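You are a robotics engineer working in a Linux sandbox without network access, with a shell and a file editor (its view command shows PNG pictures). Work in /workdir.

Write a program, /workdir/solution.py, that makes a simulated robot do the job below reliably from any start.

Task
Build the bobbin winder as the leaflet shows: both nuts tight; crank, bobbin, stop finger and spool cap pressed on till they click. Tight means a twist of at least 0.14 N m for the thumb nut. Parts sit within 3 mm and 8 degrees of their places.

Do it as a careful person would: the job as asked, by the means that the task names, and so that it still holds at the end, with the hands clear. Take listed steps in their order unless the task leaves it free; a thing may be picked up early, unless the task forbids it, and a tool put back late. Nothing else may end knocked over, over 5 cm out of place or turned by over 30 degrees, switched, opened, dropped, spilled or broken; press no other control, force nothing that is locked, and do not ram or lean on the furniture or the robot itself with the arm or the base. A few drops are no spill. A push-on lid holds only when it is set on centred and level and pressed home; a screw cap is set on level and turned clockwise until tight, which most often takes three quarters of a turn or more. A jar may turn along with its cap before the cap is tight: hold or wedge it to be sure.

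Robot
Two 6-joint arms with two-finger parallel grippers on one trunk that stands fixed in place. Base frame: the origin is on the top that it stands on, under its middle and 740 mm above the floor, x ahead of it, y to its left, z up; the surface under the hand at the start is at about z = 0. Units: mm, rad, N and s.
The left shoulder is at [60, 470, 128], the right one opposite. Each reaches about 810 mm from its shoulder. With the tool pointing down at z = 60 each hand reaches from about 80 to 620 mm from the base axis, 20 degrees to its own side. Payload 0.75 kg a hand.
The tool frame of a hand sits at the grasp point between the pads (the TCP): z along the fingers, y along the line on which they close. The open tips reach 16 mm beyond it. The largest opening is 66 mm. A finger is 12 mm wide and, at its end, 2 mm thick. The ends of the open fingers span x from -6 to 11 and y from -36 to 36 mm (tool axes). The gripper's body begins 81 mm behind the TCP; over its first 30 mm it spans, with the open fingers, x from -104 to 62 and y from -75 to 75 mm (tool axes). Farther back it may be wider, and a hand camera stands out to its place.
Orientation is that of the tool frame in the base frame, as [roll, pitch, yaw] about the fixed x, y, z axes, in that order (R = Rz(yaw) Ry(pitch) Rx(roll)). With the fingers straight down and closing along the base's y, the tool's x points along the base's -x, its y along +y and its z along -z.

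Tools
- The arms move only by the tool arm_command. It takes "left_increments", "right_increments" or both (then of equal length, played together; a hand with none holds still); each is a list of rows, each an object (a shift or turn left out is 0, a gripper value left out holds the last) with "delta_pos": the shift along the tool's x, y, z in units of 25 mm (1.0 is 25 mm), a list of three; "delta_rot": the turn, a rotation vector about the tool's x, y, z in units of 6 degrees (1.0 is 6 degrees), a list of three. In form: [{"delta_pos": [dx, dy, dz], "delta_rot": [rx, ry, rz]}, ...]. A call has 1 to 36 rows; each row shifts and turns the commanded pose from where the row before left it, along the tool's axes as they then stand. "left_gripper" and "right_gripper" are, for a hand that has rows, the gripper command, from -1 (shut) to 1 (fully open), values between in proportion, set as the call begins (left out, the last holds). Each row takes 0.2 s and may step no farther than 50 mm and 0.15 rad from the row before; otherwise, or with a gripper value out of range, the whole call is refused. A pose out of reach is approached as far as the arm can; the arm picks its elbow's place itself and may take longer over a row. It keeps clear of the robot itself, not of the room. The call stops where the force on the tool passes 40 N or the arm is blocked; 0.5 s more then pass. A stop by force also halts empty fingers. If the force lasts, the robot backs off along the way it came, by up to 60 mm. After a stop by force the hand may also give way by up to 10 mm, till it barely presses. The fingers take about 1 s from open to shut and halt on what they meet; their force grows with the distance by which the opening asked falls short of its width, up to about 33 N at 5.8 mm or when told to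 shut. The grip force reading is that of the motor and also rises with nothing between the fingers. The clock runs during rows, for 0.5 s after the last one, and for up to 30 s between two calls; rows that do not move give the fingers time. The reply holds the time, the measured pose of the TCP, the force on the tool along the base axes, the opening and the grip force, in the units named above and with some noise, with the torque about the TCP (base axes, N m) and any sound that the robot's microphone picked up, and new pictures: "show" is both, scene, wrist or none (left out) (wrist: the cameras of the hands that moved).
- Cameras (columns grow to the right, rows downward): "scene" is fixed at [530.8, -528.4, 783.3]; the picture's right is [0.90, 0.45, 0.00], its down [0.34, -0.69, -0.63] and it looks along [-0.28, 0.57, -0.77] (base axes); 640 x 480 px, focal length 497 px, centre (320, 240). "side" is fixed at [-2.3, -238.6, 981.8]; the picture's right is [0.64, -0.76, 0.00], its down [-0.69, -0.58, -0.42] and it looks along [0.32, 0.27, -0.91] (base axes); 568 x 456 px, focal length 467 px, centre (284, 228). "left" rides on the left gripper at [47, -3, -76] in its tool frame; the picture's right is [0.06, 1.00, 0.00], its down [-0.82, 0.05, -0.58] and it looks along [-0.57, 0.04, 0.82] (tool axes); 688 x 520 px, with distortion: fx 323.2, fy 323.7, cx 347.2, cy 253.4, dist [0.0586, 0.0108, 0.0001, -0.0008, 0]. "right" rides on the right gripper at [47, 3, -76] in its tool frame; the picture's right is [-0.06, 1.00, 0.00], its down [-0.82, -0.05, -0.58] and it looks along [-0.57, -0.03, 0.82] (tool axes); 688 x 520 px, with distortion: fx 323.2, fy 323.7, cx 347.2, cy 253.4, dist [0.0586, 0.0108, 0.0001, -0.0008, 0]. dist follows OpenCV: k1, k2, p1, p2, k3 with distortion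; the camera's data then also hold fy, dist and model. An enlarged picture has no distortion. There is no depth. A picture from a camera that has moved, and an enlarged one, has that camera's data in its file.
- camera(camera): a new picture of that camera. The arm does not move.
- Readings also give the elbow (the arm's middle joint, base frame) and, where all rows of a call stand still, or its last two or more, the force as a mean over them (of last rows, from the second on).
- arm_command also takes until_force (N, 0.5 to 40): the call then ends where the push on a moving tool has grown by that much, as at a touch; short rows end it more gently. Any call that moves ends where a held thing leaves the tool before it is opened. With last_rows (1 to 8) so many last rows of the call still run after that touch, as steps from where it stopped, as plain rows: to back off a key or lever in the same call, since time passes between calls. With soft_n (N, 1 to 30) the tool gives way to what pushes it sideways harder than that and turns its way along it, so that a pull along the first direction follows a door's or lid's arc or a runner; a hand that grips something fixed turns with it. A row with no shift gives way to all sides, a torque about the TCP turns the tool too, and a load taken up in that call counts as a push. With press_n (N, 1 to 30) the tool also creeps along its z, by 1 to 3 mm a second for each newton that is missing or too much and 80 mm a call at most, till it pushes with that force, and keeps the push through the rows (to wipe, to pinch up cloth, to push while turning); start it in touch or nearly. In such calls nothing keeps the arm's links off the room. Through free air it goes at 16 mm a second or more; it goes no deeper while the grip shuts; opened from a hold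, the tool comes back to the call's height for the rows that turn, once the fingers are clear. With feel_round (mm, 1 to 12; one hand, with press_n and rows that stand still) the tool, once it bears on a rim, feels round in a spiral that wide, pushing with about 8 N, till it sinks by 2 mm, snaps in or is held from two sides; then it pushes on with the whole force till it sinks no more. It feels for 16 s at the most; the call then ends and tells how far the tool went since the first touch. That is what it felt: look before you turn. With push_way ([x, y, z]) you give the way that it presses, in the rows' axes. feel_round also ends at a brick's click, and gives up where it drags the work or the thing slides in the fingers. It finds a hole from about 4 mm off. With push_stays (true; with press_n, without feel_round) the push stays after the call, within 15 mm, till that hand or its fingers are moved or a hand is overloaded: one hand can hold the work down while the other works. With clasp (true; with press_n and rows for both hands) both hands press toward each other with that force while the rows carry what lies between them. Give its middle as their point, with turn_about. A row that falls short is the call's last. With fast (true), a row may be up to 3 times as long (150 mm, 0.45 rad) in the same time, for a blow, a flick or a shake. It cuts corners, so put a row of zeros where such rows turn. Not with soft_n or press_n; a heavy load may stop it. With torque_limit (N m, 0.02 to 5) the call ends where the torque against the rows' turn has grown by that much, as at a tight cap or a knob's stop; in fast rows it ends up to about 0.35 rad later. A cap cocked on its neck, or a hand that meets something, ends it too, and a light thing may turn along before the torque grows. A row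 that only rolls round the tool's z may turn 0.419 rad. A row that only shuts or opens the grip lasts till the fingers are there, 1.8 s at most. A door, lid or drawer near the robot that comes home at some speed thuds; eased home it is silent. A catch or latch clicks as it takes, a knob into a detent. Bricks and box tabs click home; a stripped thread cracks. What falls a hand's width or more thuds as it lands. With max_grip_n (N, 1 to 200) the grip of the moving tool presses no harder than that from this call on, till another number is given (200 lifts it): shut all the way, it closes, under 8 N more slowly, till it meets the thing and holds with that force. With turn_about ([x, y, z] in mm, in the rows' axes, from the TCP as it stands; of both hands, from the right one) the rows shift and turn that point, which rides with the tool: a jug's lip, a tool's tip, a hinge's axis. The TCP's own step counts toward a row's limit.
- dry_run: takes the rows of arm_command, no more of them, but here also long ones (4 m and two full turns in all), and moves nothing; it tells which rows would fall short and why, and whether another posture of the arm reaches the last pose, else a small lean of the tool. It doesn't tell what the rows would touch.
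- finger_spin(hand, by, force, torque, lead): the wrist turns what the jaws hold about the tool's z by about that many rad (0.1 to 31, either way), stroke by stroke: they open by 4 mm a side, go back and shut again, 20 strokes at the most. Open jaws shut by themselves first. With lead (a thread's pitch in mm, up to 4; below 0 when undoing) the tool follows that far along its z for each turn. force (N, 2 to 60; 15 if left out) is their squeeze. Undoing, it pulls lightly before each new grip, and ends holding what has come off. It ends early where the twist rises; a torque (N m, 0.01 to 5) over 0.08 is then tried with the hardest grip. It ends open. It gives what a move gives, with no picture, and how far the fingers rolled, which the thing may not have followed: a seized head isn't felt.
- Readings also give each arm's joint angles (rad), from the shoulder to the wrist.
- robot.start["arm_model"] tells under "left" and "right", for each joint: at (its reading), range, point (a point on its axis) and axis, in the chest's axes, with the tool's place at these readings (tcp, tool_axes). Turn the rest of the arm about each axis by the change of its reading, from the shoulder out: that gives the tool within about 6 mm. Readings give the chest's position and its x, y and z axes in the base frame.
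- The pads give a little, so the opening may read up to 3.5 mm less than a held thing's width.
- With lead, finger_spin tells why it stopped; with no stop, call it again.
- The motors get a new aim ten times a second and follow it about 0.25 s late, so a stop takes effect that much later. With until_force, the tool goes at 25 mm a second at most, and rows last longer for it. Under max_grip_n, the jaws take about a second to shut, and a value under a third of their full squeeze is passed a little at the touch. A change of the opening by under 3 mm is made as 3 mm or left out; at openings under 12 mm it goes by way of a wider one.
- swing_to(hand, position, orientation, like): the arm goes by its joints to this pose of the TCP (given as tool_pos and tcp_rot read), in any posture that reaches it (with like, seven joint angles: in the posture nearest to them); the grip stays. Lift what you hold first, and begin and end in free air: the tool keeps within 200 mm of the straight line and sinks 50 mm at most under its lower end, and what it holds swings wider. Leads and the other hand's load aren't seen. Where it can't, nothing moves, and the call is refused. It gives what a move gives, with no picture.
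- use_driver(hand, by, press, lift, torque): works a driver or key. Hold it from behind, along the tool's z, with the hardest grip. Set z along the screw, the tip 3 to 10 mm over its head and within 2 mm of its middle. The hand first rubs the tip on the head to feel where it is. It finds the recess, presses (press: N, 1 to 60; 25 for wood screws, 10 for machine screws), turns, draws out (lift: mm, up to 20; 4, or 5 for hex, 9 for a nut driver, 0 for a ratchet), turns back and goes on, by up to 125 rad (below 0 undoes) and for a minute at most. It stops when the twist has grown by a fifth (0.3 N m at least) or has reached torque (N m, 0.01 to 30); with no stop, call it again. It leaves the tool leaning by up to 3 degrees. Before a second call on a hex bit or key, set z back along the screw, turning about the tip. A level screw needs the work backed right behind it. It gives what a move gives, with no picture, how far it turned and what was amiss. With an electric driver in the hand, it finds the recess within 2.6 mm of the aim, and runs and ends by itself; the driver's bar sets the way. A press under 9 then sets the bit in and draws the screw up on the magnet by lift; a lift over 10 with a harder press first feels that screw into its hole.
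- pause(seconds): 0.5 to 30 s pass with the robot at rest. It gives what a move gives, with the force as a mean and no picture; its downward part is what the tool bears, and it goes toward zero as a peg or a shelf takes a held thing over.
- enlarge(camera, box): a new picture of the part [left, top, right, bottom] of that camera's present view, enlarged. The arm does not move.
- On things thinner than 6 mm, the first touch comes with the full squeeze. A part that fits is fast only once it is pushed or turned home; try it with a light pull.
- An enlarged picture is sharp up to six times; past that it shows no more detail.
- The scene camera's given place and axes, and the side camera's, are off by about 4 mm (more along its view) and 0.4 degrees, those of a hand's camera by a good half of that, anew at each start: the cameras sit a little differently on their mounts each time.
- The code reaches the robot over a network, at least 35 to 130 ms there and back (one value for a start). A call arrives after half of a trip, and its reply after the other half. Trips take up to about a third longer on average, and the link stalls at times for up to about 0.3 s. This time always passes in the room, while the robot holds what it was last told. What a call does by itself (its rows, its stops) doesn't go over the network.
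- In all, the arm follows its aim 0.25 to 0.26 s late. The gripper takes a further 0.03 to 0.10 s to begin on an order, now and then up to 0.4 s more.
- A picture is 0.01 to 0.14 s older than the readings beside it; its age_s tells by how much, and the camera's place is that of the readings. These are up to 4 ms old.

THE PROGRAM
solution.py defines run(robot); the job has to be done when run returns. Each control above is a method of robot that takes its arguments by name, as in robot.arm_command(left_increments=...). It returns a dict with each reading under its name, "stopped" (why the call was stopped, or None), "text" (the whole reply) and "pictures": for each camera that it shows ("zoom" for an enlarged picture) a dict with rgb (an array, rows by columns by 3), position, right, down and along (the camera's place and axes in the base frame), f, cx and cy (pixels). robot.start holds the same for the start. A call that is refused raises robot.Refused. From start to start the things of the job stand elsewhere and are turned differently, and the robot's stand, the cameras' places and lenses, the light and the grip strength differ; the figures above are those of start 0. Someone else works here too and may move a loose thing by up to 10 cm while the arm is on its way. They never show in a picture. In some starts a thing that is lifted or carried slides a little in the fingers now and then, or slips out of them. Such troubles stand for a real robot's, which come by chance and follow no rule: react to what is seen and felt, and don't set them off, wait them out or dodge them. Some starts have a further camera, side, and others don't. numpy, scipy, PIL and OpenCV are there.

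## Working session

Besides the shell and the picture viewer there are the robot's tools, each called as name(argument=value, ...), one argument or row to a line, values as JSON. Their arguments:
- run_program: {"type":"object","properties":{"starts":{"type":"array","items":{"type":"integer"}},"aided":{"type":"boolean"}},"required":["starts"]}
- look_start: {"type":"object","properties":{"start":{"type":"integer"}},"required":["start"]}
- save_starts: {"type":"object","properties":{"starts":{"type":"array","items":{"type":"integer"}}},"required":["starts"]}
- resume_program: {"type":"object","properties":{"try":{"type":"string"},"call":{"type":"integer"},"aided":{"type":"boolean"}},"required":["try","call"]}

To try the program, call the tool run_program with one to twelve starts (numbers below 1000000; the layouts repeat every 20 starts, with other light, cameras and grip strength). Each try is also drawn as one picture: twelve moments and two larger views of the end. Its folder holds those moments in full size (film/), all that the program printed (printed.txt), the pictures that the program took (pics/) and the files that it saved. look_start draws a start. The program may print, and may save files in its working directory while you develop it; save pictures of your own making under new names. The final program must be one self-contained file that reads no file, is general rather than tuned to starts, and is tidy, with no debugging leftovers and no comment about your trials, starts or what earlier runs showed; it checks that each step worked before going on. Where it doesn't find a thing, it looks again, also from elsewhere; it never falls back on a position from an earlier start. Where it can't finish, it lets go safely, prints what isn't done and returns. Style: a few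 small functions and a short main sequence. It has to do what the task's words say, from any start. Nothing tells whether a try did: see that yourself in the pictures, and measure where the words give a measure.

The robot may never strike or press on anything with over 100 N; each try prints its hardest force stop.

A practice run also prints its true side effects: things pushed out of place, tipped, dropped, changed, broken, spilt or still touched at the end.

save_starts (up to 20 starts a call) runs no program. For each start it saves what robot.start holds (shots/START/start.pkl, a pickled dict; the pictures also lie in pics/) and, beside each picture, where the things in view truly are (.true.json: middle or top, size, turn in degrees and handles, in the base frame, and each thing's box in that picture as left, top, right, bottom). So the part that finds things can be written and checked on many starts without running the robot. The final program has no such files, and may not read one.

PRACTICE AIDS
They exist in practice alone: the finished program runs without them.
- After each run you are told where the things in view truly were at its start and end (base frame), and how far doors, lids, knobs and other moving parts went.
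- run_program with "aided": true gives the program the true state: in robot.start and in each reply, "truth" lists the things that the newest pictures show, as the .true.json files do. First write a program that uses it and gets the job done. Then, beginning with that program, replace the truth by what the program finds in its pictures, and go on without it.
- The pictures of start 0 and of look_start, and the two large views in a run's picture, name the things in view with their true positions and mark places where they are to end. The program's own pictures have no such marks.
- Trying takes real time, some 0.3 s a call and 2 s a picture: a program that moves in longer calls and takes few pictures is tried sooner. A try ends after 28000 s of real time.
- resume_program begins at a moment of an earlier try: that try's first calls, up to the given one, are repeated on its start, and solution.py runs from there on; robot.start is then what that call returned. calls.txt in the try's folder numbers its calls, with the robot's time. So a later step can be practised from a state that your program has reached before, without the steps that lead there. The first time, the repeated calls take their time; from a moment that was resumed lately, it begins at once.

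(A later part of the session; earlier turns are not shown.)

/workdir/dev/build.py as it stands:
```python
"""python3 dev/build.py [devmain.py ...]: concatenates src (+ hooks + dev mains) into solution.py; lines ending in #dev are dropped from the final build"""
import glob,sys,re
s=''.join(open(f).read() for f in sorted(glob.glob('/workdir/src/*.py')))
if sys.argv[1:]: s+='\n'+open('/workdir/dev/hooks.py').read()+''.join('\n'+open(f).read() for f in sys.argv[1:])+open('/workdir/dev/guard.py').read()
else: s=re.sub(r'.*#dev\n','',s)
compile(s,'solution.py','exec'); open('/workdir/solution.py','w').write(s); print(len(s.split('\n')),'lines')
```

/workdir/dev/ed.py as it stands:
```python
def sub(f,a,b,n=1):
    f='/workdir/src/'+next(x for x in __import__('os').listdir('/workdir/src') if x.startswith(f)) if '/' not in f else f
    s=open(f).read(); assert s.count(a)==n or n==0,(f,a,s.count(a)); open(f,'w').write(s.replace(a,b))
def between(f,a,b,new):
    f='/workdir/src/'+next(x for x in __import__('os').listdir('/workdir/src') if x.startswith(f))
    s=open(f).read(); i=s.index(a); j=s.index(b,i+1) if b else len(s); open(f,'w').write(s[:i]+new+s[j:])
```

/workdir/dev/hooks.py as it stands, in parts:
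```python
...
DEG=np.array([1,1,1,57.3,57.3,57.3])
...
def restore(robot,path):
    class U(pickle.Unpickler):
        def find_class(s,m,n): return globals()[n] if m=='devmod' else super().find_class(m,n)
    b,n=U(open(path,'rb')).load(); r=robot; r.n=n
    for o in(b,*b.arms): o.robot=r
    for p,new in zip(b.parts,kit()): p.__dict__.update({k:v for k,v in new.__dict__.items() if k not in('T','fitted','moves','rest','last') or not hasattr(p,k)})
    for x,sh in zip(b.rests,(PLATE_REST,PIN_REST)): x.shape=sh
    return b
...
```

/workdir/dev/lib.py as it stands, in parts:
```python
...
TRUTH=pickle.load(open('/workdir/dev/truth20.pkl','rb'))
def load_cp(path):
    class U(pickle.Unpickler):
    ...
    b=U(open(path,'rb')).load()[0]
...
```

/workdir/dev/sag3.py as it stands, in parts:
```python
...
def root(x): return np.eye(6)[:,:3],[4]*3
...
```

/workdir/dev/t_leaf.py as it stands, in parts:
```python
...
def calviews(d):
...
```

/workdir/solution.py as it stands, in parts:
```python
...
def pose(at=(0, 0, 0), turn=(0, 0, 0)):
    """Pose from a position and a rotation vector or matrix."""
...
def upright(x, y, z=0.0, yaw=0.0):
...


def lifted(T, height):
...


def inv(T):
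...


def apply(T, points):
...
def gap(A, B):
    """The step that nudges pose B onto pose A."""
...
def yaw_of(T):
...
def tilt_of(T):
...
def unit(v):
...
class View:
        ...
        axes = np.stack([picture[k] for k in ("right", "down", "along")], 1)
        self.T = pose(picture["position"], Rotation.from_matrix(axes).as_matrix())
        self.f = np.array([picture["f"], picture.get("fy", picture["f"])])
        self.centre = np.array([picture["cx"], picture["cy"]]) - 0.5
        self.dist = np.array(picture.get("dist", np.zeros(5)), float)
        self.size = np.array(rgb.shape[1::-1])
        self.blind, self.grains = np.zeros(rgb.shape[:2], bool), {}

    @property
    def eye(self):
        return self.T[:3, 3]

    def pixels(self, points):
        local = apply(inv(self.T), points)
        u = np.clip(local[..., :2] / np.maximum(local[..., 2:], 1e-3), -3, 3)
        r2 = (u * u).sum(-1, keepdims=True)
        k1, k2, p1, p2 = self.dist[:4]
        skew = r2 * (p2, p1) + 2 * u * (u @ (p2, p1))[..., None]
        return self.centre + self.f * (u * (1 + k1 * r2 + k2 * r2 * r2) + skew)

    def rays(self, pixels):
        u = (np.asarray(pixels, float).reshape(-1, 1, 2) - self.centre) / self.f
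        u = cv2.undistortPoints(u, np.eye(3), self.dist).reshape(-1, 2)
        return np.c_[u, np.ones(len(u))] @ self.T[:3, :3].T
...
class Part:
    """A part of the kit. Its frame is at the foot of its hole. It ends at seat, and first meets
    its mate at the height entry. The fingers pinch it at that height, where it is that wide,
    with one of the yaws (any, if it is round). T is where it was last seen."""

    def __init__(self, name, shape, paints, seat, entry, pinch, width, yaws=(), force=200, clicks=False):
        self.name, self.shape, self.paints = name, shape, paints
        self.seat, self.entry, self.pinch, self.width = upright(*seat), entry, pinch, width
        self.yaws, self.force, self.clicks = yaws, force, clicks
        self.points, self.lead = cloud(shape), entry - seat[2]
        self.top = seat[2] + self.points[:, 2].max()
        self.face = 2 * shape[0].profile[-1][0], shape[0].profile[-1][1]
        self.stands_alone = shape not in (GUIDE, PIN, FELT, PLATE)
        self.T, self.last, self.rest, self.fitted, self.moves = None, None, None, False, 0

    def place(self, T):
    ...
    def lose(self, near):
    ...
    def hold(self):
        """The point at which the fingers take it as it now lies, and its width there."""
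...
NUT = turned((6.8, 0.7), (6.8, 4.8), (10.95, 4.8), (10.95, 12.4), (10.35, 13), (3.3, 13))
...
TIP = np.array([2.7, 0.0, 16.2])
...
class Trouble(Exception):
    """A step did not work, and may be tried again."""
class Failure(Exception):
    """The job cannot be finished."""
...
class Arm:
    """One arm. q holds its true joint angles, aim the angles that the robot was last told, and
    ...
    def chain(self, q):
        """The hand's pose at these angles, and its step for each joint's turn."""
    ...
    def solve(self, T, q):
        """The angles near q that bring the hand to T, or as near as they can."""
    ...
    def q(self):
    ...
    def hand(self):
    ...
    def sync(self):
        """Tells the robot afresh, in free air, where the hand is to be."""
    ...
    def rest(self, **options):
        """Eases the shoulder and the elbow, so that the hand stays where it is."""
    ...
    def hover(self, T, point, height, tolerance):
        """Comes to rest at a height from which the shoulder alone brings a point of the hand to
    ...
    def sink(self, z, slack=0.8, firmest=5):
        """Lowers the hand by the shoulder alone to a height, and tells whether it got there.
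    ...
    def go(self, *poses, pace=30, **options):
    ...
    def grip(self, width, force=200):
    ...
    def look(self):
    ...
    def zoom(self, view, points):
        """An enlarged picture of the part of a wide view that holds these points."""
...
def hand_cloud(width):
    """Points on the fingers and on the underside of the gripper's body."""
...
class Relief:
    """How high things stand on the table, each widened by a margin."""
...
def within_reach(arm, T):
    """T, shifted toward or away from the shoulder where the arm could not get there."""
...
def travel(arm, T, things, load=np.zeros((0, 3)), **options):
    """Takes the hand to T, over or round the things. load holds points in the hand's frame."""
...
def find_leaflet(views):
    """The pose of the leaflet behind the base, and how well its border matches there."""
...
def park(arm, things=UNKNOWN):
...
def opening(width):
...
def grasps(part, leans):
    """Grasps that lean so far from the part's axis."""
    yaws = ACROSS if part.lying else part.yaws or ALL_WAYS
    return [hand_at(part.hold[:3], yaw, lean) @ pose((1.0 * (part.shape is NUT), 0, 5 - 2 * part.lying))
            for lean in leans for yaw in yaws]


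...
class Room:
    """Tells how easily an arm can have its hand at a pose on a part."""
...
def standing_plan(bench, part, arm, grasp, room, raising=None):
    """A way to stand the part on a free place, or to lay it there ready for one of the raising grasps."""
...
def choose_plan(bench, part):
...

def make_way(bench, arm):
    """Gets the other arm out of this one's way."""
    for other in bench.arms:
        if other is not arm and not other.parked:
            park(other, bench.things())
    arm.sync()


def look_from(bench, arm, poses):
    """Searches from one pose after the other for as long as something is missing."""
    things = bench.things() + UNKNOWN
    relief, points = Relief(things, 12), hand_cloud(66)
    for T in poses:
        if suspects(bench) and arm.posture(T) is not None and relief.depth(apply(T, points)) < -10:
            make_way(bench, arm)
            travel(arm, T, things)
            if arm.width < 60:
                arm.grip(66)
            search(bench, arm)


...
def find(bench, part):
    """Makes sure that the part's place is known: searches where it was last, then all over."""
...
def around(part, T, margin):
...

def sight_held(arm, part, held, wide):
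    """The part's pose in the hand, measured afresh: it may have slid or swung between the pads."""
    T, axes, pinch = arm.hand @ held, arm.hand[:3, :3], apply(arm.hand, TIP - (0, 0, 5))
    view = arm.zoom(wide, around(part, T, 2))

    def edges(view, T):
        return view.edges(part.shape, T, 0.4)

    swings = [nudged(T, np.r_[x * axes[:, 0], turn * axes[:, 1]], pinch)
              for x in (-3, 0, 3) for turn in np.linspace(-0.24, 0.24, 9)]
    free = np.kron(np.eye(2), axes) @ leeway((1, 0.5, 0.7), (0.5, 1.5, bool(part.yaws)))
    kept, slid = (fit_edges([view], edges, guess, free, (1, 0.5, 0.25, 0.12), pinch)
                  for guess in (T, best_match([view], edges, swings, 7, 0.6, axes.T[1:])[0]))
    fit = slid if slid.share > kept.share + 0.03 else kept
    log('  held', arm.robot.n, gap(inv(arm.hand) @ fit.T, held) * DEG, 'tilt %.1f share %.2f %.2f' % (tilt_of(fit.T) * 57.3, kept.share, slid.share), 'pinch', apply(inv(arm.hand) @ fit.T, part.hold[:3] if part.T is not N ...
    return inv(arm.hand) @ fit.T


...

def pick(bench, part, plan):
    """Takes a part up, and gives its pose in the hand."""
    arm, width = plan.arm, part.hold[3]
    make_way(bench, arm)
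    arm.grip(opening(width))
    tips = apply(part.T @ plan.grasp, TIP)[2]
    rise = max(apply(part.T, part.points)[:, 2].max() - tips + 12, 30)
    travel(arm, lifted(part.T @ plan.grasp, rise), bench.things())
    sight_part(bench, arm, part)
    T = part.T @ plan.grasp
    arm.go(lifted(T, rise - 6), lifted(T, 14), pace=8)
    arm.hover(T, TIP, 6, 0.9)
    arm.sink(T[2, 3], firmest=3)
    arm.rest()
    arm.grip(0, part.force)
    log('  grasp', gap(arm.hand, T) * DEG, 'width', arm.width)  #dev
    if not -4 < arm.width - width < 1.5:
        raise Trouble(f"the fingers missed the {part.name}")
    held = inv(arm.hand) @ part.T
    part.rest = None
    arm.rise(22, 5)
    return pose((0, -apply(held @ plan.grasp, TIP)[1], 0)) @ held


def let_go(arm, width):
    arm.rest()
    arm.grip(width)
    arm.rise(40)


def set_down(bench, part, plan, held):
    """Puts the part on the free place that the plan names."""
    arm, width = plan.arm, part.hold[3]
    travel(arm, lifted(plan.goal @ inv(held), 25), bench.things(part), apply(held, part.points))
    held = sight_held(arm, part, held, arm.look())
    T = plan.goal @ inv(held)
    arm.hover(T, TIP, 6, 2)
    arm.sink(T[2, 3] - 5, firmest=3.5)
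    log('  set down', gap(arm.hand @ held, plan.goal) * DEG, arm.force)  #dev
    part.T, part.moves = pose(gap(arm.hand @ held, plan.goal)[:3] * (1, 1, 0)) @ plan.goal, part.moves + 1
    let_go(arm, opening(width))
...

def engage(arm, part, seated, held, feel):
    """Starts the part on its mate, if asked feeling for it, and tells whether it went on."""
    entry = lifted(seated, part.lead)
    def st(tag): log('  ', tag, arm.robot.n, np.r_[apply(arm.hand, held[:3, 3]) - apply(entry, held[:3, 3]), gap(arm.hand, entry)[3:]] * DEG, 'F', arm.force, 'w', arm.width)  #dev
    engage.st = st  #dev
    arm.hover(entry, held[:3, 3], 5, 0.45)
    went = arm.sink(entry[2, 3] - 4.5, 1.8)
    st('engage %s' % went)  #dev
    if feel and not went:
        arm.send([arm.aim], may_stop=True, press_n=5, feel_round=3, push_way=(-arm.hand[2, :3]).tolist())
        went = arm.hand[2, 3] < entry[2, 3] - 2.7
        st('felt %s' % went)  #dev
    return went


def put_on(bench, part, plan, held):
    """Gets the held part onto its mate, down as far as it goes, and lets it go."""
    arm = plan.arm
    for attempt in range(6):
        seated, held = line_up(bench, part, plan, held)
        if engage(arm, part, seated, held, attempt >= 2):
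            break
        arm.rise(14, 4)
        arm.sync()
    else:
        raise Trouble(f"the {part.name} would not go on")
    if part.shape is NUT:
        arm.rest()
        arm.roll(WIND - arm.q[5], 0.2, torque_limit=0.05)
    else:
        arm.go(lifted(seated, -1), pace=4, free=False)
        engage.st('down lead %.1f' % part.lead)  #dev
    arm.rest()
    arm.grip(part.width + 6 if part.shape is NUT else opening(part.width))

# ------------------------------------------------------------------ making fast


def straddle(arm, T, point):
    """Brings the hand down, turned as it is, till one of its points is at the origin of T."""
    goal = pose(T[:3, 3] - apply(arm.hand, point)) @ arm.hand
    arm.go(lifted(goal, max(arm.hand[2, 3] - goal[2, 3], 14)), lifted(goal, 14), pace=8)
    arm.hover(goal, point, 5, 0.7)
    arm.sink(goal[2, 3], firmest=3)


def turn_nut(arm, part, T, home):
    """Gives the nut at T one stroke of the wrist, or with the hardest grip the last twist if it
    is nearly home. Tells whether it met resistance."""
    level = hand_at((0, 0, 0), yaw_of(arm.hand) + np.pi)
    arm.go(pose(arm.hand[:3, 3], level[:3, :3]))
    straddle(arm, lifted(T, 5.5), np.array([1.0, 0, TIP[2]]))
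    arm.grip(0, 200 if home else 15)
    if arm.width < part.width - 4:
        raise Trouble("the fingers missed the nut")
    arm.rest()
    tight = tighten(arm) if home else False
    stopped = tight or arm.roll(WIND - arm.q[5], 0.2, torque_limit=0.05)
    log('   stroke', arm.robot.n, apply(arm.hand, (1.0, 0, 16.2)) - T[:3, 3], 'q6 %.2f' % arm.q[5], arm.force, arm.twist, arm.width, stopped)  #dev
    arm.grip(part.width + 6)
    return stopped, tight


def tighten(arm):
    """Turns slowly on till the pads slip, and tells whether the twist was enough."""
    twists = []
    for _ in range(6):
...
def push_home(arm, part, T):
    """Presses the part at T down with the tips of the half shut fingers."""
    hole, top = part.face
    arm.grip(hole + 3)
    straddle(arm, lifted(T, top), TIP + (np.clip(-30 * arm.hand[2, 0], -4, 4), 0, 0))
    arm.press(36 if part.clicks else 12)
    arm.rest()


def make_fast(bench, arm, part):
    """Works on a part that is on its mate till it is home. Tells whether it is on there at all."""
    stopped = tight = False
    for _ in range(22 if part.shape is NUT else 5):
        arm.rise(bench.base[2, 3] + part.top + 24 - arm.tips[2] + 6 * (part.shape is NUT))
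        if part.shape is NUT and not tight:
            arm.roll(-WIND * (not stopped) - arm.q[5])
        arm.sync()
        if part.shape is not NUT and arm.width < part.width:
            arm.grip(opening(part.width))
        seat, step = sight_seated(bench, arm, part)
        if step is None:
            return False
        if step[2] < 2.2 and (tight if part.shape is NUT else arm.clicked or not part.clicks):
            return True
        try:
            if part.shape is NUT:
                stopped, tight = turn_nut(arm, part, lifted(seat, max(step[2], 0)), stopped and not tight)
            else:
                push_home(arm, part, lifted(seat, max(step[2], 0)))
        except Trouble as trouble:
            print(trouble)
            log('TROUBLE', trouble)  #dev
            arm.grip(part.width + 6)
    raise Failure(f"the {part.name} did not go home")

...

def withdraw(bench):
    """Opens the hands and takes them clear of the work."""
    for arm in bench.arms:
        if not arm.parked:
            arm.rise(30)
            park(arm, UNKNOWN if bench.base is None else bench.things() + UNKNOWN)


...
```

```bash
cd /workdir && python3 - <<'E'
exec(open('dev/ed.py').read())
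sub('40','''        self.face = 2 * shape[0].profile[-1][0], shape[0].profile[-1][1]
''','')
sub('40','''self.T, self.last, self.rest, self.fitted, self.moves = None, None, None, False, 0
''','''self.T = self.last = self.rest = self.arm = self.held = None
        self.fitted, self.moves = False, 0
''')
sub('40','''with one of the yaws (any, if it is round). T is where it was last seen."""''','''with one of the yaws (any, if it is round). T is where it lies, if that is known; arm is the
    arm that works on it, and held its pose in that hand since it was taken up."""''')
sub('40','''    @property
    def lying(self):''','''    @property
    def face(self):
        """The opening and the height with which the fingertips bear on its top."""
        (_, before), (radius, z) = self.shape[0].profile[-2:]
        return (0, self.top - self.seat[2, 3]) if z > before else (2 * radius + 3, before)

    @property
    def lying(self):''')
sub('80','''    hole, top = part.face
    arm.grip(hole + 3)''','''    width, top = part.face
    arm.grip(width)''')
sub('80','lifted(T, 5.5), np.array([1.0, 0, TIP[2]])','lifted(T, 5.7), TIP - (1.7 * (not home), 0, 0)')
between('75','def make_way','def look_from','''def make_way(bench, arm):
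    """Gets the other arm out of this one's way, and this one's fingers clear of things."""
    for other in bench.arms:
        if other is not arm and not other.parked:
            park(other, bench.things())
    points = apply(arm.hand, np.vstack([hand_cloud(width) for width in (0, 22, 44, 66)]))
    depth = Relief(bench.things(), 4).depth(points)
    if depth > -4:
        arm.rise(depth + 8, 10)
    arm.sync()


''')
sub('75','''            travel(arm, T, things)
            if arm.width < 60:
                arm.grip(66)
''','''            if arm.width < 60:
                arm.grip(66)
            travel(arm, T, things)
''')
# held lives in the part
between('80','def sight_held','    view = arm.zoom(wide, around(part, T, 2))','''def sight_held(arm, part, wide):
    """Measures the part's pose in the hand afresh: it may have slid or swung between the pads."""
    T, axes, pinch = arm.hand @ part.held, arm.hand[:3, :3], apply(arm.hand, TIP - (0, 0, 5))
''')
sub('80',"gap(inv(arm.hand) @ fit.T, held) * DEG","gap(inv(arm.hand) @ fit.T, part.held) * DEG")
sub('80','''    return inv(arm.hand) @ fit.T
''','''    part.held = inv(arm.hand) @ fit.T
''')
between('80','def pick(','def engage','''def pick(bench, part, plan):
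    """Takes a part up."""
    arm, width = plan.arm, part.hold[3]
    make_way(bench, arm)
    arm.grip(opening(width))
    tips = apply(part.T @ plan.grasp, TIP)[2]
    rise = max(apply(part.T, part.points)[:, 2].max() - tips + 12, 30)
    travel(arm, lifted(part.T @ plan.grasp, rise), bench.things())
    sight_part(bench, arm, part)
    T = part.T @ plan.grasp
    arm.go(lifted(T, rise - 6), lifted(T, 14), pace=8)
    arm.hover(T, TIP, 6, 0.9)
    arm.sink(T[2, 3], firmest=3)
    arm.rest()
    arm.grip(0, part.force)
    log('  grasp', gap(arm.hand, T) * DEG, 'width', arm.width)  #dev
    if not holding(arm, part):
        raise Trouble(f"the fingers missed the {part.name}")
    held = inv(arm.hand) @ part.T
    part.held, part.rest = pose((0, -apply(held @ plan.grasp, TIP)[1], 0)) @ held, None
    arm.rise(22, 5)


def holding(arm, part):
    return -4 < arm.width - part.hold[3] < 1.5


def set_down(bench, part, plan):
    """Puts the held part on the free place that the plan names."""
    arm, width = plan.arm, part.hold[3]
    travel(arm, lifted(plan.goal @ inv(part.held), 25), bench.things(part), apply(part.held, part.points))
    sight_held(arm, part, arm.look())
    T = plan.goal @ inv(part.held)
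    arm.hover(T, TIP, 6, 2)
    arm.sink(T[2, 3] - 5, firmest=3.5)
    log('  set down', gap(arm.hand @ part.held, plan.goal) * DEG, arm.force)  #dev
    placed = pose(gap(arm.hand @ part.held, plan.goal)[:3] * (1, 1, 0)) @ plan.goal
    arm.rest()
    arm.grip(opening(width))
    part.T, part.held, part.moves = placed, None, part.moves + 1


def line_up(bench, part, plan):
    """Carries the part to where the camera sees both it and its seat, then over the seat. Gives
    the hand's pose with the part seated."""
    arm, things, load = plan.arm, bench.things(part), apply(part.held, part.points)
    T = lifted(bench.base @ plan.goal @ inv(part.held), part.lead + 12)
    aside = min(norm(part.points[:, :2], axis=1).max(), 27) + 8
    beside = pose(-aside * unit(T[:3, 0] * (1, 1, 0))) @ T
    points = apply(beside, np.vstack([load, hand_cloud(arm.width)]))
    beside = within_reach(arm, lifted(beside, max(Relief(things, 6).depth(points) + 8, 0)))
    travel(arm, beside, things, load)
    wide = arm.look()
    sight_held(arm, part, wide)
    in_hand = part.shape, arm.hand @ part.held
    base, view = sight_base(bench, arm, wide, (*part.seat[:2, 3], part.entry), in_hand)
    seated = sight_mate(bench, part, base, view, in_hand) @ base @ plan.goal @ inv(part.held)
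    arm.go(lifted(seated, max(beside[2, 3] - seated[2, 3], part.lead + 14)), pace=8)
    return seated


''')
sub('80','def engage(arm, part, seated, held, feel):','def engage(arm, part, seated, feel):')
sub('80','''    entry = lifted(seated, part.lead)
''','''    entry, foot = lifted(seated, part.lead), part.held[:3, 3]
''')
sub('80','held[:3, 3]) - apply(entry, held[:3, 3])','foot) - apply(entry, foot)')
sub('80','arm.hover(entry, held[:3, 3], 5, 0.45)','arm.hover(entry, foot, 5, 0.45)')
sub('80','def put_on(bench, part, plan, held):','def put_on(bench, part, plan):')
sub('80','''    arm = plan.arm
    for attempt in range(6):
        seated, held = line_up(bench, part, plan, held)
        if engage(arm, part, seated, held, attempt >= 2):''','''    arm = plan.arm
    arm.clicked = False
    for attempt in range(6):
        seated = line_up(bench, part, plan)
        if engage(arm, part, seated, attempt >= 2):''')
between('80','        try:\n            if part.shape is NUT:\n                stopped, tight','def withdraw','''        if part.shape is NUT:
            stopped, tight = turn_nut(arm, part, lifted(seat, max(step[2], 0)), stopped and not tight)
        else:
            push_home(arm, part, lifted(seat, max(step[2], 0)))
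    raise Failure(f"the {part.name} did not go home")

# ------------------------------------------------------------------ the job


def fetch(bench, part):
    """Takes the part to its mate, or to a place from which it can be taken there."""
    find(bench, part)
    plan = choose_plan(bench, part)
    log('PLAN', part.name, plan.arm.side, bench.robot.n, 'seated' if plan.seated else plan.goal[:3, 3], 'yaw %.0f %.0f lean %.0f' % ((yaw_of(part.T @ plan.grasp) * 57.3 + 180) % 360, (yaw_of(plan.goal @ plan.grasp) * 57.3 + 180) % 360, 180 - tilt_of(plan.grasp) * 57.3))  #dev
    part.arm = plan.arm
    pick(bench, part, plan)
    (put_on if plan.seated else set_down)(bench, part, plan)


def put_away(bench, part):
    """Stands a part that the hand still holds on the table."""
    part.arm.rise(25, 4)
    part.arm.sync()
    plan = standing_plan(bench, part, part.arm, inv(part.held), Room(bench, part))
    if plan is None:
        raise Failure(f"there is no place to put the {part.name} down")
    set_down(bench, part, plan)


def follow_up(bench, part):
    """Sees to a part that the hand has let go, missed or lost."""
    arm, tips = part.arm, part.arm.tips
    arm.rest()
    if part.held is not None and norm((bench.base @ part.seat @ inv(part.held) @ pose(TIP))[:2, 3] - tips[:2]) < 40:
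        part.fitted = make_fast(bench, arm, part)
    if not part.fitted:
        arm.grip(max(arm.width, opening(part.width)))
        arm.rise(40)
        if part.held is not None:
            part.lose(tips)
    part.arm = part.held = None


def build_in(bench, part):
    """Brings a part to its place and makes it fast there, starting anew after any trouble."""
    for _ in range(24):
        try:
            if part.arm is None:
                fetch(bench, part)
            elif part.held is not None and not part.free and holding(part.arm, part):
                put_away(bench, part)
            else:
                follow_up(bench, part)
        except Trouble as trouble:
            print(f"{part.name}: {trouble}")
            log('TROUBLE', bench.robot.n, trouble, part.arm and (part.arm.tips, part.arm.width))  #dev
        if part.fitted:
            return
    raise Failure(f"the {part.name} could not be fitted")


''')
sub('80','''    arm.grip(part.width + 6 if part.shape is NUT else opening(part.width))
''','''    arm.grip(part.width + 6 if part.shape is NUT else opening(part.width))
    part.free = True
''')
sub('80','''    part.arm = plan.arm
''','''    part.arm, part.free = plan.arm, False
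''')
sub('40','self.fitted, self.moves = False, 0','self.free, self.fitted, self.moves = False, False, 0')
sub('80','''        arm.rise(bench.base[2, 3] + part.top + 24''','''        if part.shape is NUT and arm.width < part.width + 3:
            arm.grip(part.width + 6)
        arm.rise(part.top + 24''')
sub('80',"part.hold[:3] if part.T is not None else (0, 0, part.pinch)","part.hold[:3]")
s=open('dev/hooks.py').read()
s=s.replace("'rest','last')","'rest','last','arm','held','free')")
open('dev/hooks.py','w').write(s)
E
python3 dev/build.py dev/m_none.py; cat > dev/fake.py <<'E'
"""Smoke test: runs solution.py's code on a kinematic stand-in with the pictures' results made up."""
exec(open('dev/lib.py').read())
exec(open('dev/hooks.py').read().split('def log')[0])
import builtins
def checkpoint(*a,**k): pass
class Fake:
    Refused=KeyError
    def __init__(s,b): s.start=pickle.load(open('shots/0/start.pkl','rb')); s.b=b; s.T={a.side:inv(a.root)@a.chain(a.read)[0] for a in b.arms}; s.w=dict(left=66,right=66); s.q={a.side:a.read for a in b.arms}; s.n=0; s.clock=0; s.text=''
    def out(s,stopped=None):
        s.n+=1; o=dict(stopped=stopped,text=s.text,pictures=dict(s.start['pictures'])); s.text=''
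        for a in s.b.arms:
            T=s.T[a.side]; s.q[a.side]=a.solve(a.root@T,s.q[a.side])
            o.update({a.side+k:v for k,v in{'_width':s.w[a.side],'_ft_force':[0,0,0],'_ft_torque':[0,0,.3],'_tcp_rot':Rotation.from_matrix(T[:3,:3]).as_euler('xyz'),'_tool_pos':T[:3,3],'_joint angles':np.insert(s.q[a.side],2,0)}.items()})
        return o
    def arm_command(s,**k):
        for a in s.b.arms:
            for r in k.get(a.side+'_increments',[]):
                s.T[a.side]=s.T[a.side]@pose(np.array(r.get('delta_pos',(0,0,0)))*25,np.array(r['delta_rot'])*np.radians(6)); s.q[a.side]=a.solve(a.root@s.T[a.side],s.q[a.side]); s.clock+=.2
            if a.side+'_gripper' in k:
                s.w[a.side]=(k[a.side+'_gripper']+1)*33
                if s.w[a.side]<1: s.w[a.side]=next((p.hold[3]-1 for p in s.b.parts if p.arm is a),0)
        s.clock+=.5
        return s.out('torque' if 'torque_limit' in k else None)
    def swing_to(s,hand,position,orientation,like): s.T[hand]=pose(position,Rotation.from_euler('xyz',orientation).as_matrix()); return s.out()
Arm.lag=lambda s,q,way: np.zeros(6)
Arm.look=lambda s: s.rest()
_press=Arm.press
def press(s,f): s.clicked=True
Arm.press=press
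def sight_part(*a): pass
def sight_held(*a): pass
def sight_base(b,*a): return b.base,None
def sight_mate(*a): return np.eye(4)
def sight_seated(b,arm,p): return b.base@p.seat,np.zeros(6)
def log(*a):
    if a[0] in('TROUBLE',) or a[0]=='PLAN' and (a[4] is not 'seated' or not a[5].endswith('lean 0')): print('   ',*a)
for d in sys.argv[1:]:
    b=load_cp(d+'/cp_cal.pkl'); b.robot=Fake(b); b.leaflet=b.base@upright(262,0)
    exec(open('dev/t_leaf.py').read().split('if __name')[0].split('import json')[1].join(['import json','']),globals()); b.leaflet=b.base@find_leaflet(calviews(d)[:7])[0]
    for p,T in zip(b.parts,pickle.load(open(d+'/found.pkl','rb'))): p.T=T; p.arm=p.held=p.last=None
    for r in b.rests: part,x,z=r.loads[0]; r.T=part.T@pose((-x,0,-z))
    for p in b.parts:
        if p.T is None: p.T=upright(*next(t for t in TRUTH[int(d[-2:])%20] if t['name']==p.name)['centre'][:2])
    for a in b.arms: a.robot=b.robot; a.aim=a.read
    t=time.time(); print(d)
    try:
        for p in b.parts: build_in(b,p)
    except Failure as e: print('FAIL',e)
    withdraw(b); print('  calls',b.robot.n,'clock %.0f'%b.robot.clock,'cpu %.0f'%(time.time()-t),flush=True)
E
export OMP_NUM_THREADS=1; python3 -W ignore dev/fake.py runs/030_start3{0,1,2,3,4} > /tmp/a.txt 2>&1 & python3 -W ignore dev/fake.py runs/030_start3{5,6,7,8,9} > /tmp/b.txt 2>&1; wait; cat /tmp/a.txt /tmp/b.txt | cut -c1-150
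```

```text
1726 lines
runs/030_start30
    PLAN drive wheel right 0 seated yaw 75 60 lean -0
    PLAN idler hub left 22 seated yaw 315 285 lean -0
    PLAN rubber tyre left 46 seated yaw 345 270 lean -0
    PLAN spindle left 68 seated yaw 330 270 lean -0
    PLAN bridge plate left 90 seated yaw 241 270 lean -0
    PLAN thumb nut right 112 seated yaw 30 60 lean -0
    PLAN thumb nut right 167 [180.  60.   0.] yaw 45 75 lean -0
    PLAN thumb nut left 188 seated yaw 285 300 lean -0
FAIL the bobbin is out of reach
  calls 249 clock 342 cpu 10
runs/030_start31
    PLAN drive wheel right 0 seated yaw 90 75 lean -0
    PLAN idler hub left 22 seated yaw 330 285 lean -0
    PLAN rubber tyre left 46 seated yaw 285 270 lean -0
    PLAN spindle left 68 seated yaw 330 270 lean -0
    PLAN bridge plate left 90 seated yaw 258 270 lean -0
    PLAN thumb nut right 112 seated yaw 30 75 lean -0
    PLAN thumb nut right 167 seated yaw 60 75 lean -0
    PLAN bobbin left 220 seated yaw 300 270 lean 9
    PLAN crank right 253 [ 320. -140.    0.] yaw 315 90 lean 43
    PLAN crank right 276 seated yaw 180 90 lean -0
    PLAN stop finger right 307 seated yaw 6 0 lean -0
    PLAN thread guide left 338 seated yaw 178 180 lean -0
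    PLAN spool pin left 362 seated yaw 298 300 lean -0
    PLAN felt pad left 384 seated yaw 268 270 lean -0
    PLAN thread spool left 406 seated yaw 315 300 lean -0
    PLAN spool cap left 429 seated yaw 285 300 lean 17
  calls 463 clock 584 cpu 15
runs/030_start32
    PLAN drive wheel right 0 seated yaw 90 60 lean -0
    PLAN idler hub left 22 seated yaw 300 285 lean -0
    PLAN rubber tyre left 46 seated yaw 330 270 lean -0
    PLAN spindle left 68 seated yaw 315 270 lean -0
    PLAN bridge plate right 90 seated yaw 79 90 lean -0
    PLAN thumb nut right 114 seated yaw 360 60 lean -0
    PLAN thumb nut right 167 seated yaw 45 60 lean -0
    PLAN bobbin left 220 seated yaw 345 285 lean -0
    PLAN crank right 253 [ 240. -260.    0.] yaw 81 30 lean 43
    PLAN crank right 276 seated yaw 120 90 lean -0
    PLAN stop finger right 307 seated yaw 13 0 lean -0
    PLAN thread guide left 338 seated yaw 359 0 lean -0
    PLAN spool pin left 362 seated yaw 314 300 lean -0
    PLAN felt pad left 384 seated yaw 314 270 lean -0
    PLAN thread spool left 406 seated yaw 285 300 lean -0
    PLAN spool cap right 429 seated yaw 15 60 lean -0
  calls 465 clock 584 cpu 15
runs/030_start33
    PLAN drive wheel right 0 seated yaw 90 75 lean -0
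    PLAN idler hub right 22 seated yaw 90 75 lean -0
    PLAN rubber tyre left 44 seated yaw 315 270 lean -0
    PLAN spindle left 68 seated yaw 300 270 lean -0
    PLAN bridge plate right 90 seated yaw 69 90 lean -0
    PLAN thumb nut right 114 seated yaw 45 75 lean -0
    PLAN thumb nut right 167 seated yaw 30 75 lean -0
    PLAN bobbin left 220 seated yaw 315 285 lean -0
FAIL the crank is out of reach
  calls 256 clock 324 cpu 9
runs/030_start34
    PLAN drive wheel right 0 seated yaw 60 75 lean -0
    PLAN idler hub left 22 seated yaw 300 270 lean -0
    PLAN rubber tyre left 46 seated yaw 270 270 lean -0
    PLAN spindle right 68 seated yaw 90 90 lean -0
    PLAN bridge plate right 92 seated yaw 83 90 lean -0
    PLAN thumb nut right 114 seated yaw 45 75 lean -0
    PLAN thumb nut right 167 seated yaw 45 75 lean -0
    PLAN bobbin left 220 seated yaw 240 285 lean -0
    PLAN crank right 253 [  60. -200.    0.] yaw 222 0 lean 43
    PLAN crank right 276 seated yaw 90 90 lean -0
FAIL the stop finger is out of reach
  calls 310 clock 404 cpu 12
runs/030_start35
    PLAN drive wheel right 0 seated yaw 60 75 lean -0
    PLAN idler hub left 22 seated yaw 120 270 lean 17
    PLAN rubber tyre left 46 seated yaw 345 270 lean -0
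    PLAN spindle left 68 seated yaw 300 285 lean -0
    PLAN bridge plate right 90 seated yaw 93 90 lean -0
    PLAN thumb nut right 114 seated yaw 75 75 lean -0
    PLAN thumb nut right 167 seated yaw 75 75 lean -0
    PLAN bobbin left 220 seated yaw 300 285 lean -0
    PLAN crank right 253 [ 280.   -300.      9.09] yaw 23 293 lean 90
    PLAN crank right 276 [ 260. -280.    0.] yaw 288 30 lean 43
    PLAN crank right 297 seated yaw 120 90 lean -0
    PLAN stop finger right 328 seated yaw 124 0 lean -0
    PLAN thread guide left 359 seated yaw 182 180 lean -0
    PLAN spool pin left 383 seated yaw 287 300 lean -0
    PLAN felt pad left 405 seated yaw 332 270 lean -0
    PLAN thread spool left 427 seated yaw 180 300 lean -0
thread spool: no way there
    TROUBLE 430 no way there (array([240.98,  78.06, 105.8 ]), 44.0)
    PLAN thread spool left 433 seated yaw 180 300 lean -0
thread spool: no way there
    TROUBLE 435 no way there (array([240.84,  78.  , 145.8 ]), 44.0)
    PLAN thread spool left 438 seated yaw 180 300 lean -0
thread spool: no way there
    TROUBLE 440 no way there (array([240.71,  77.94, 185.8 ]), 44.0)
    PLAN thread spool left 443 seated yaw 180 300 lean -0
thread spool: no way there
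    TROUBLE 445 no way there (array([240.59,  77.88, 225.8 ]), 44.0)
    PLAN thread spool left 448 seated yaw 180 300 lean -0
thread spool: no way there
    TROUBLE 450 no way there (array([240.48,  77.83, 265.8 ]), 44.0)
    PLAN thread spool left 453 seated yaw 180 300 lean -0
thread spool: no way there
    TROUBLE 455 no way there (array([240.4 ,  77.79, 305.8 ]), 44.0)
    PLAN thread spool left 458 seated yaw 180 300 lean -0
thread spool: no way there
    TROUBLE 460 no way there (array([235.56,  88.1 , 334.37]), 44.0)
    PLAN thread spool left 463 seated yaw 180 300 lean -0
thread spool: no way there
    TROUBLE 465 no way there (array([231.62,  96.53, 352.97]), 44.0)
    PLAN thread spool left 468 seated yaw 180 300 lean -0
thread spool: no way there
    TROUBLE 470 no way there (array([221.2 , 118.78, 364.18]), 44.0)
    PLAN thread spool left 473 seated yaw 180 300 lean -0
thread spool: no way there
    TROUBLE 475 no way there (array([218.42, 124.94, 384.33]), 44.0)
    PLAN thread spool left 478 seated yaw 180 300 lean -0
thread spool: no way there
    TROUBLE 480 no way there (array([218.42, 124.94, 384.33]), 44.0)
    PLAN thread spool left 483 seated yaw 180 300 lean -0
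thread spool: no way there
    TROUBLE 485 no way there (array([218.42, 124.94, 384.33]), 44.0)
FAIL the thread spool could not be fitted
Traceback (most recent call last):
  File "/workdir/dev/fake.py", line 49, in <module>
    withdraw(b); print('  calls',b.robot.n,'clock %.0f'%b.robot.clock,'cpu %.0f'%(time.time()-t),flush=True)
    ~~~~~~~~^^^
  File "/workdir/src/80_work.py", line 367, in withdraw
    park(arm, UNKNOWN if bench.base is None else bench.things() + UNKNOWN)
    ~~~~^^^^^^^^^^^^^^^^^^^^^^^^^^^^^^^^^^^^^^^^^^^^^^^^^^^^^^^^^^^^^^^^^^
  File "/workdir/src/60_calib.py", line 83, in park
    travel(arm, hand_at((300, 380 * arm.sign, 170), 0), things)
    ~~~~~~^^^^^^^^^^^^^^^^^^^^^^^^^^^^^^^^^^^^^^^^^^^^^^^^^^^^^
  File "/workdir/src/55_bench.py", line 80, in travel
    raise Trouble("no way there")
Trouble: no way there
```

```bash
cd /workdir; wc -l src/*; cat src/00_head.py src/10_geom.py src/20_shapes.py
```

```text
   10 src/00_head.py
   59 src/10_geom.py
  112 src/20_shapes.py
  154 src/30_view.py
  130 src/40_parts.py
  295 src/50_arm.py
   90 src/55_bench.py
  125 src/60_calib.py
  109 src/70_plan.py
  185 src/75_find.py
  391 src/80_work.py
 1660 total
"""Builds the bobbin winder in the order of its leaflet."""
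from collections import namedtuple

import cv2
import numpy as np
from numpy.linalg import norm
from scipy.ndimage import gaussian_filter1d
from scipy.optimize import least_squares
from scipy.spatial.transform import Rotation

# ------------------------------------------------------------------ poses (4 x 4, mm)

UP = np.array([0.0, 0.0, 1.0])


def pose(at=(0, 0, 0), turn=(0, 0, 0)):
    """Pose from a position and a rotation vector or matrix."""
    T = np.eye(4)
    turn = np.asarray(turn, float)
    T[:3, :3] = turn if turn.ndim == 2 else cv2.Rodrigues(turn)[0]
    T[:3, 3] = at
    return T


def upright(x, y, z=0.0, yaw=0.0):
    return pose((x, y, z), (0, 0, yaw))


def lifted(T, height):
    return pose((0, 0, height)) @ T


def inv(T):
    return pose(-T[:3, :3].T @ T[:3, 3], T[:3, :3].T)


def apply(T, points):
    return np.asarray(points, float) @ T[:3, :3].T + T[:3, 3]


def rotvec(R):
    return Rotation.from_matrix(R[:3, :3]).as_rotvec()


def nudged(T, step, pivot=None):
    """T shifted by step[:3] and turned by step[3:] about a pivot, in the outer frame."""
    pivot = T[:3, 3] if pivot is None else np.asarray(pivot, float)
    return pose(pivot + step[:3], step[3:]) @ pose(-pivot) @ T


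def gap(A, B):
    """The step that nudges pose B onto pose A."""
    return np.r_[A[:3, 3] - B[:3, 3], rotvec(A[:3, :3] @ B[:3, :3].T)]


def yaw_of(T):
    return np.arctan2(T[1, 0], T[0, 0])


def tilt_of(T):
    return np.arccos(np.clip(T[2, 2], -1, 1))


def wrap(angle):
    return (angle + np.pi) % (2 * np.pi) - np.pi


def unit(v):
    return v / np.maximum(norm(v, axis=-1, keepdims=True), 1e-9)
# ------------------------------------------------------------------ shapes

# A solid is a profile of (radius, height) swept round an upright axis, or round a rectangle
# of half sides hx, hy. A rough one only takes up room and hides things. A shape is a list of solids.
Solid = namedtuple("Solid", "profile x y hx hy rough", defaults=(0, 0, 0, 0, False))
CORNERS = [(1, 1), (-1, 1), (-1, -1), (1, -1)]


def block(x, y, hx, hy, foot, top):
    return Solid([(0, foot), (0, top)], x, y, hx, hy)


def ring(solid, radius, spacing):
    """Points round a solid at a radius of its profile, and their outward normals."""
    points, normals = [], []
    for k, corner in enumerate(CORNERS):
        a, b = (np.multiply(c, (solid.hx, solid.hy)) for c in (corner, CORNERS[(k + 1) % 4]))
        bend, run = int(np.ceil(radius * np.pi / 2 / spacing)), int(norm(b - a) / spacing)
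        angles = np.r_[k + (np.arange(bend) + 0.5) / max(bend, 1), np.full(run, k + 1)] * np.pi / 2
        along = np.r_[np.zeros(bend), (np.arange(run) + 0.5) / max(run, 1)]
        normals.append(np.c_[np.cos(angles), np.sin(angles)])
        points.append(a + np.outer(along, b - a) + radius * normals[-1])
    return np.vstack(points) + (solid.x, solid.y), np.vstack(normals)


def rims(solid, eye, spacing, outline_only):
    """The level edges of a solid that face the eye, as rows of point and tangent."""
    profile = np.array(solid.profile, float)
    faces = unit(np.diff(profile, axis=0)[:, ::-1] * (1, -1))
    faces = np.vstack([(0, -1), faces, (0, 1) if faces[-1, 0] else (-1, 0)])
    for (radius, z), below, above in zip(profile, faces, faces[1:]):
        xy, out = ring(solid, radius, spacing)
        points = np.c_[xy, np.full(len(xy), z)]
        sight = np.c_[((eye[:2] - xy) * out).sum(1), eye[2] - points[:, 2]]
        a, b = sight @ below > 0, sight @ above > 0
        convex = below[0] * above[1] > below[1] * above[0]
        seen = a ^ b if outline_only or below @ above > 0.77 else a | b if convex else a & b
        yield np.c_[points, -out[:, 1], out[:, 0], np.zeros(len(xy))][seen]


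def flanks(solid, eye, spacing):
    """The rising edges of a solid as the eye sees them, as rows of point and tangent."""
    centre = np.array([solid.x, solid.y], float)
    to_eye = eye[:2] - centre
    for (r0, z0), (r1, z1) in zip(solid.profile, solid.profile[1:]):
        if z1 - z0 < 2:
            continue
        lines = []
        if solid.hx == 0:
            grazing = (r0 + (eye[2] - z0) * (r1 - r0) / (z1 - z0)) / max(norm(to_eye), 1e-6)
            if abs(grazing) < 1:
                angles = np.arctan2(to_eye[1], to_eye[0]) + np.arccos(grazing) * np.array([1, -1])
                lines = [(r0 * out, r1 * out) for out in np.c_[np.cos(angles), np.sin(angles)]]
        elif r0 == 0:
            half = np.array([solid.hx, solid.hy])
            lines = [(half * c, half * c) for c in CORNERS if (to_eye * c > half).any()]
        for foot, top in lines:
            yield segment(np.r_[centre + foot, z0], np.r_[centre + top, z1], spacing)


def segment(a, b, spacing):
    count = max(int(norm(b - a) / spacing), 1)
    points = a + np.outer((np.arange(count) + 0.5) / count, b - a)
    return np.c_[points, np.tile(unit(b - a), (count, 1))]


def covered(shape, eye, points):
    """Which points the shape hides from the eye, all in the shape's frame."""
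    sight = unit(eye - points) + 1e-9
    hidden = np.zeros(len(points), bool)
    for solid in shape:
        start = points - (solid.x, solid.y, 0)
        for (r0, z0), (r1, z1) in zip(solid.profile, solid.profile[1:]):
            if z1 - z0 < 1:
                continue
            r = min(r0, r1) - 0.15
            spans = [(np.array([[z0 + 0.1], [z1 - 0.1]]) - start[:, 2]) / sight[:, 2]]
            if solid.hx:
                spans += [(np.array([[-h - r], [h + r]]) - start[:, i]) / sight[:, i]
                          for i, h in enumerate((solid.hx, solid.hy))]
            else:
                a, b = (sight[:, :2] ** 2).sum(1), (start[:, :2] * sight[:, :2]).sum(1)
                root = np.sqrt(np.maximum(b * b - a * ((start[:, :2] ** 2).sum(1) - r * r), 0))
                spans.append(np.array([-b - root, -b + root]) / a)
            spans = np.sort(spans, axis=1)
            hidden |= spans[:, 1].min(0) > np.maximum(spans[:, 0].max(0), 0.2)
    return hidden


def contour(shape, eye, spacing):
    """The visible edges of a shape. A broad slab gives its outline alone and hides nothing."""
    slabs = [solid for solid in shape if solid.hx > 30 and solid.hy > 30]
    rows = []
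    for solid in (solid for solid in shape if not solid.rough):
        rows += rims(solid, eye, spacing * (1 + (solid in slabs)), solid in slabs)
        rows += flanks(solid, eye, spacing)
    rows = np.vstack(rows)
    return rows[~covered([s for s in shape if s not in slabs], eye, rows[:, :3])]


def moved(T, rows):
    return np.c_[apply(T, rows[:, :3]), rows[:, 3:] @ T[:3, :3].T]


def shifted(shape, x, z):
    return [s._replace(profile=[(r, h + z) for r, h in s.profile], x=s.x + x) for s in shape]


def cloud(shape, spacing=8):
    """Points on the level edges of a shape."""
    rings = [(ring(solid, max(r, 0.1), spacing)[0], z) for solid in shape for r, z in solid.profile]
    return np.vstack([np.c_[xy, np.full(len(xy), z)] for xy, z in rings])
```

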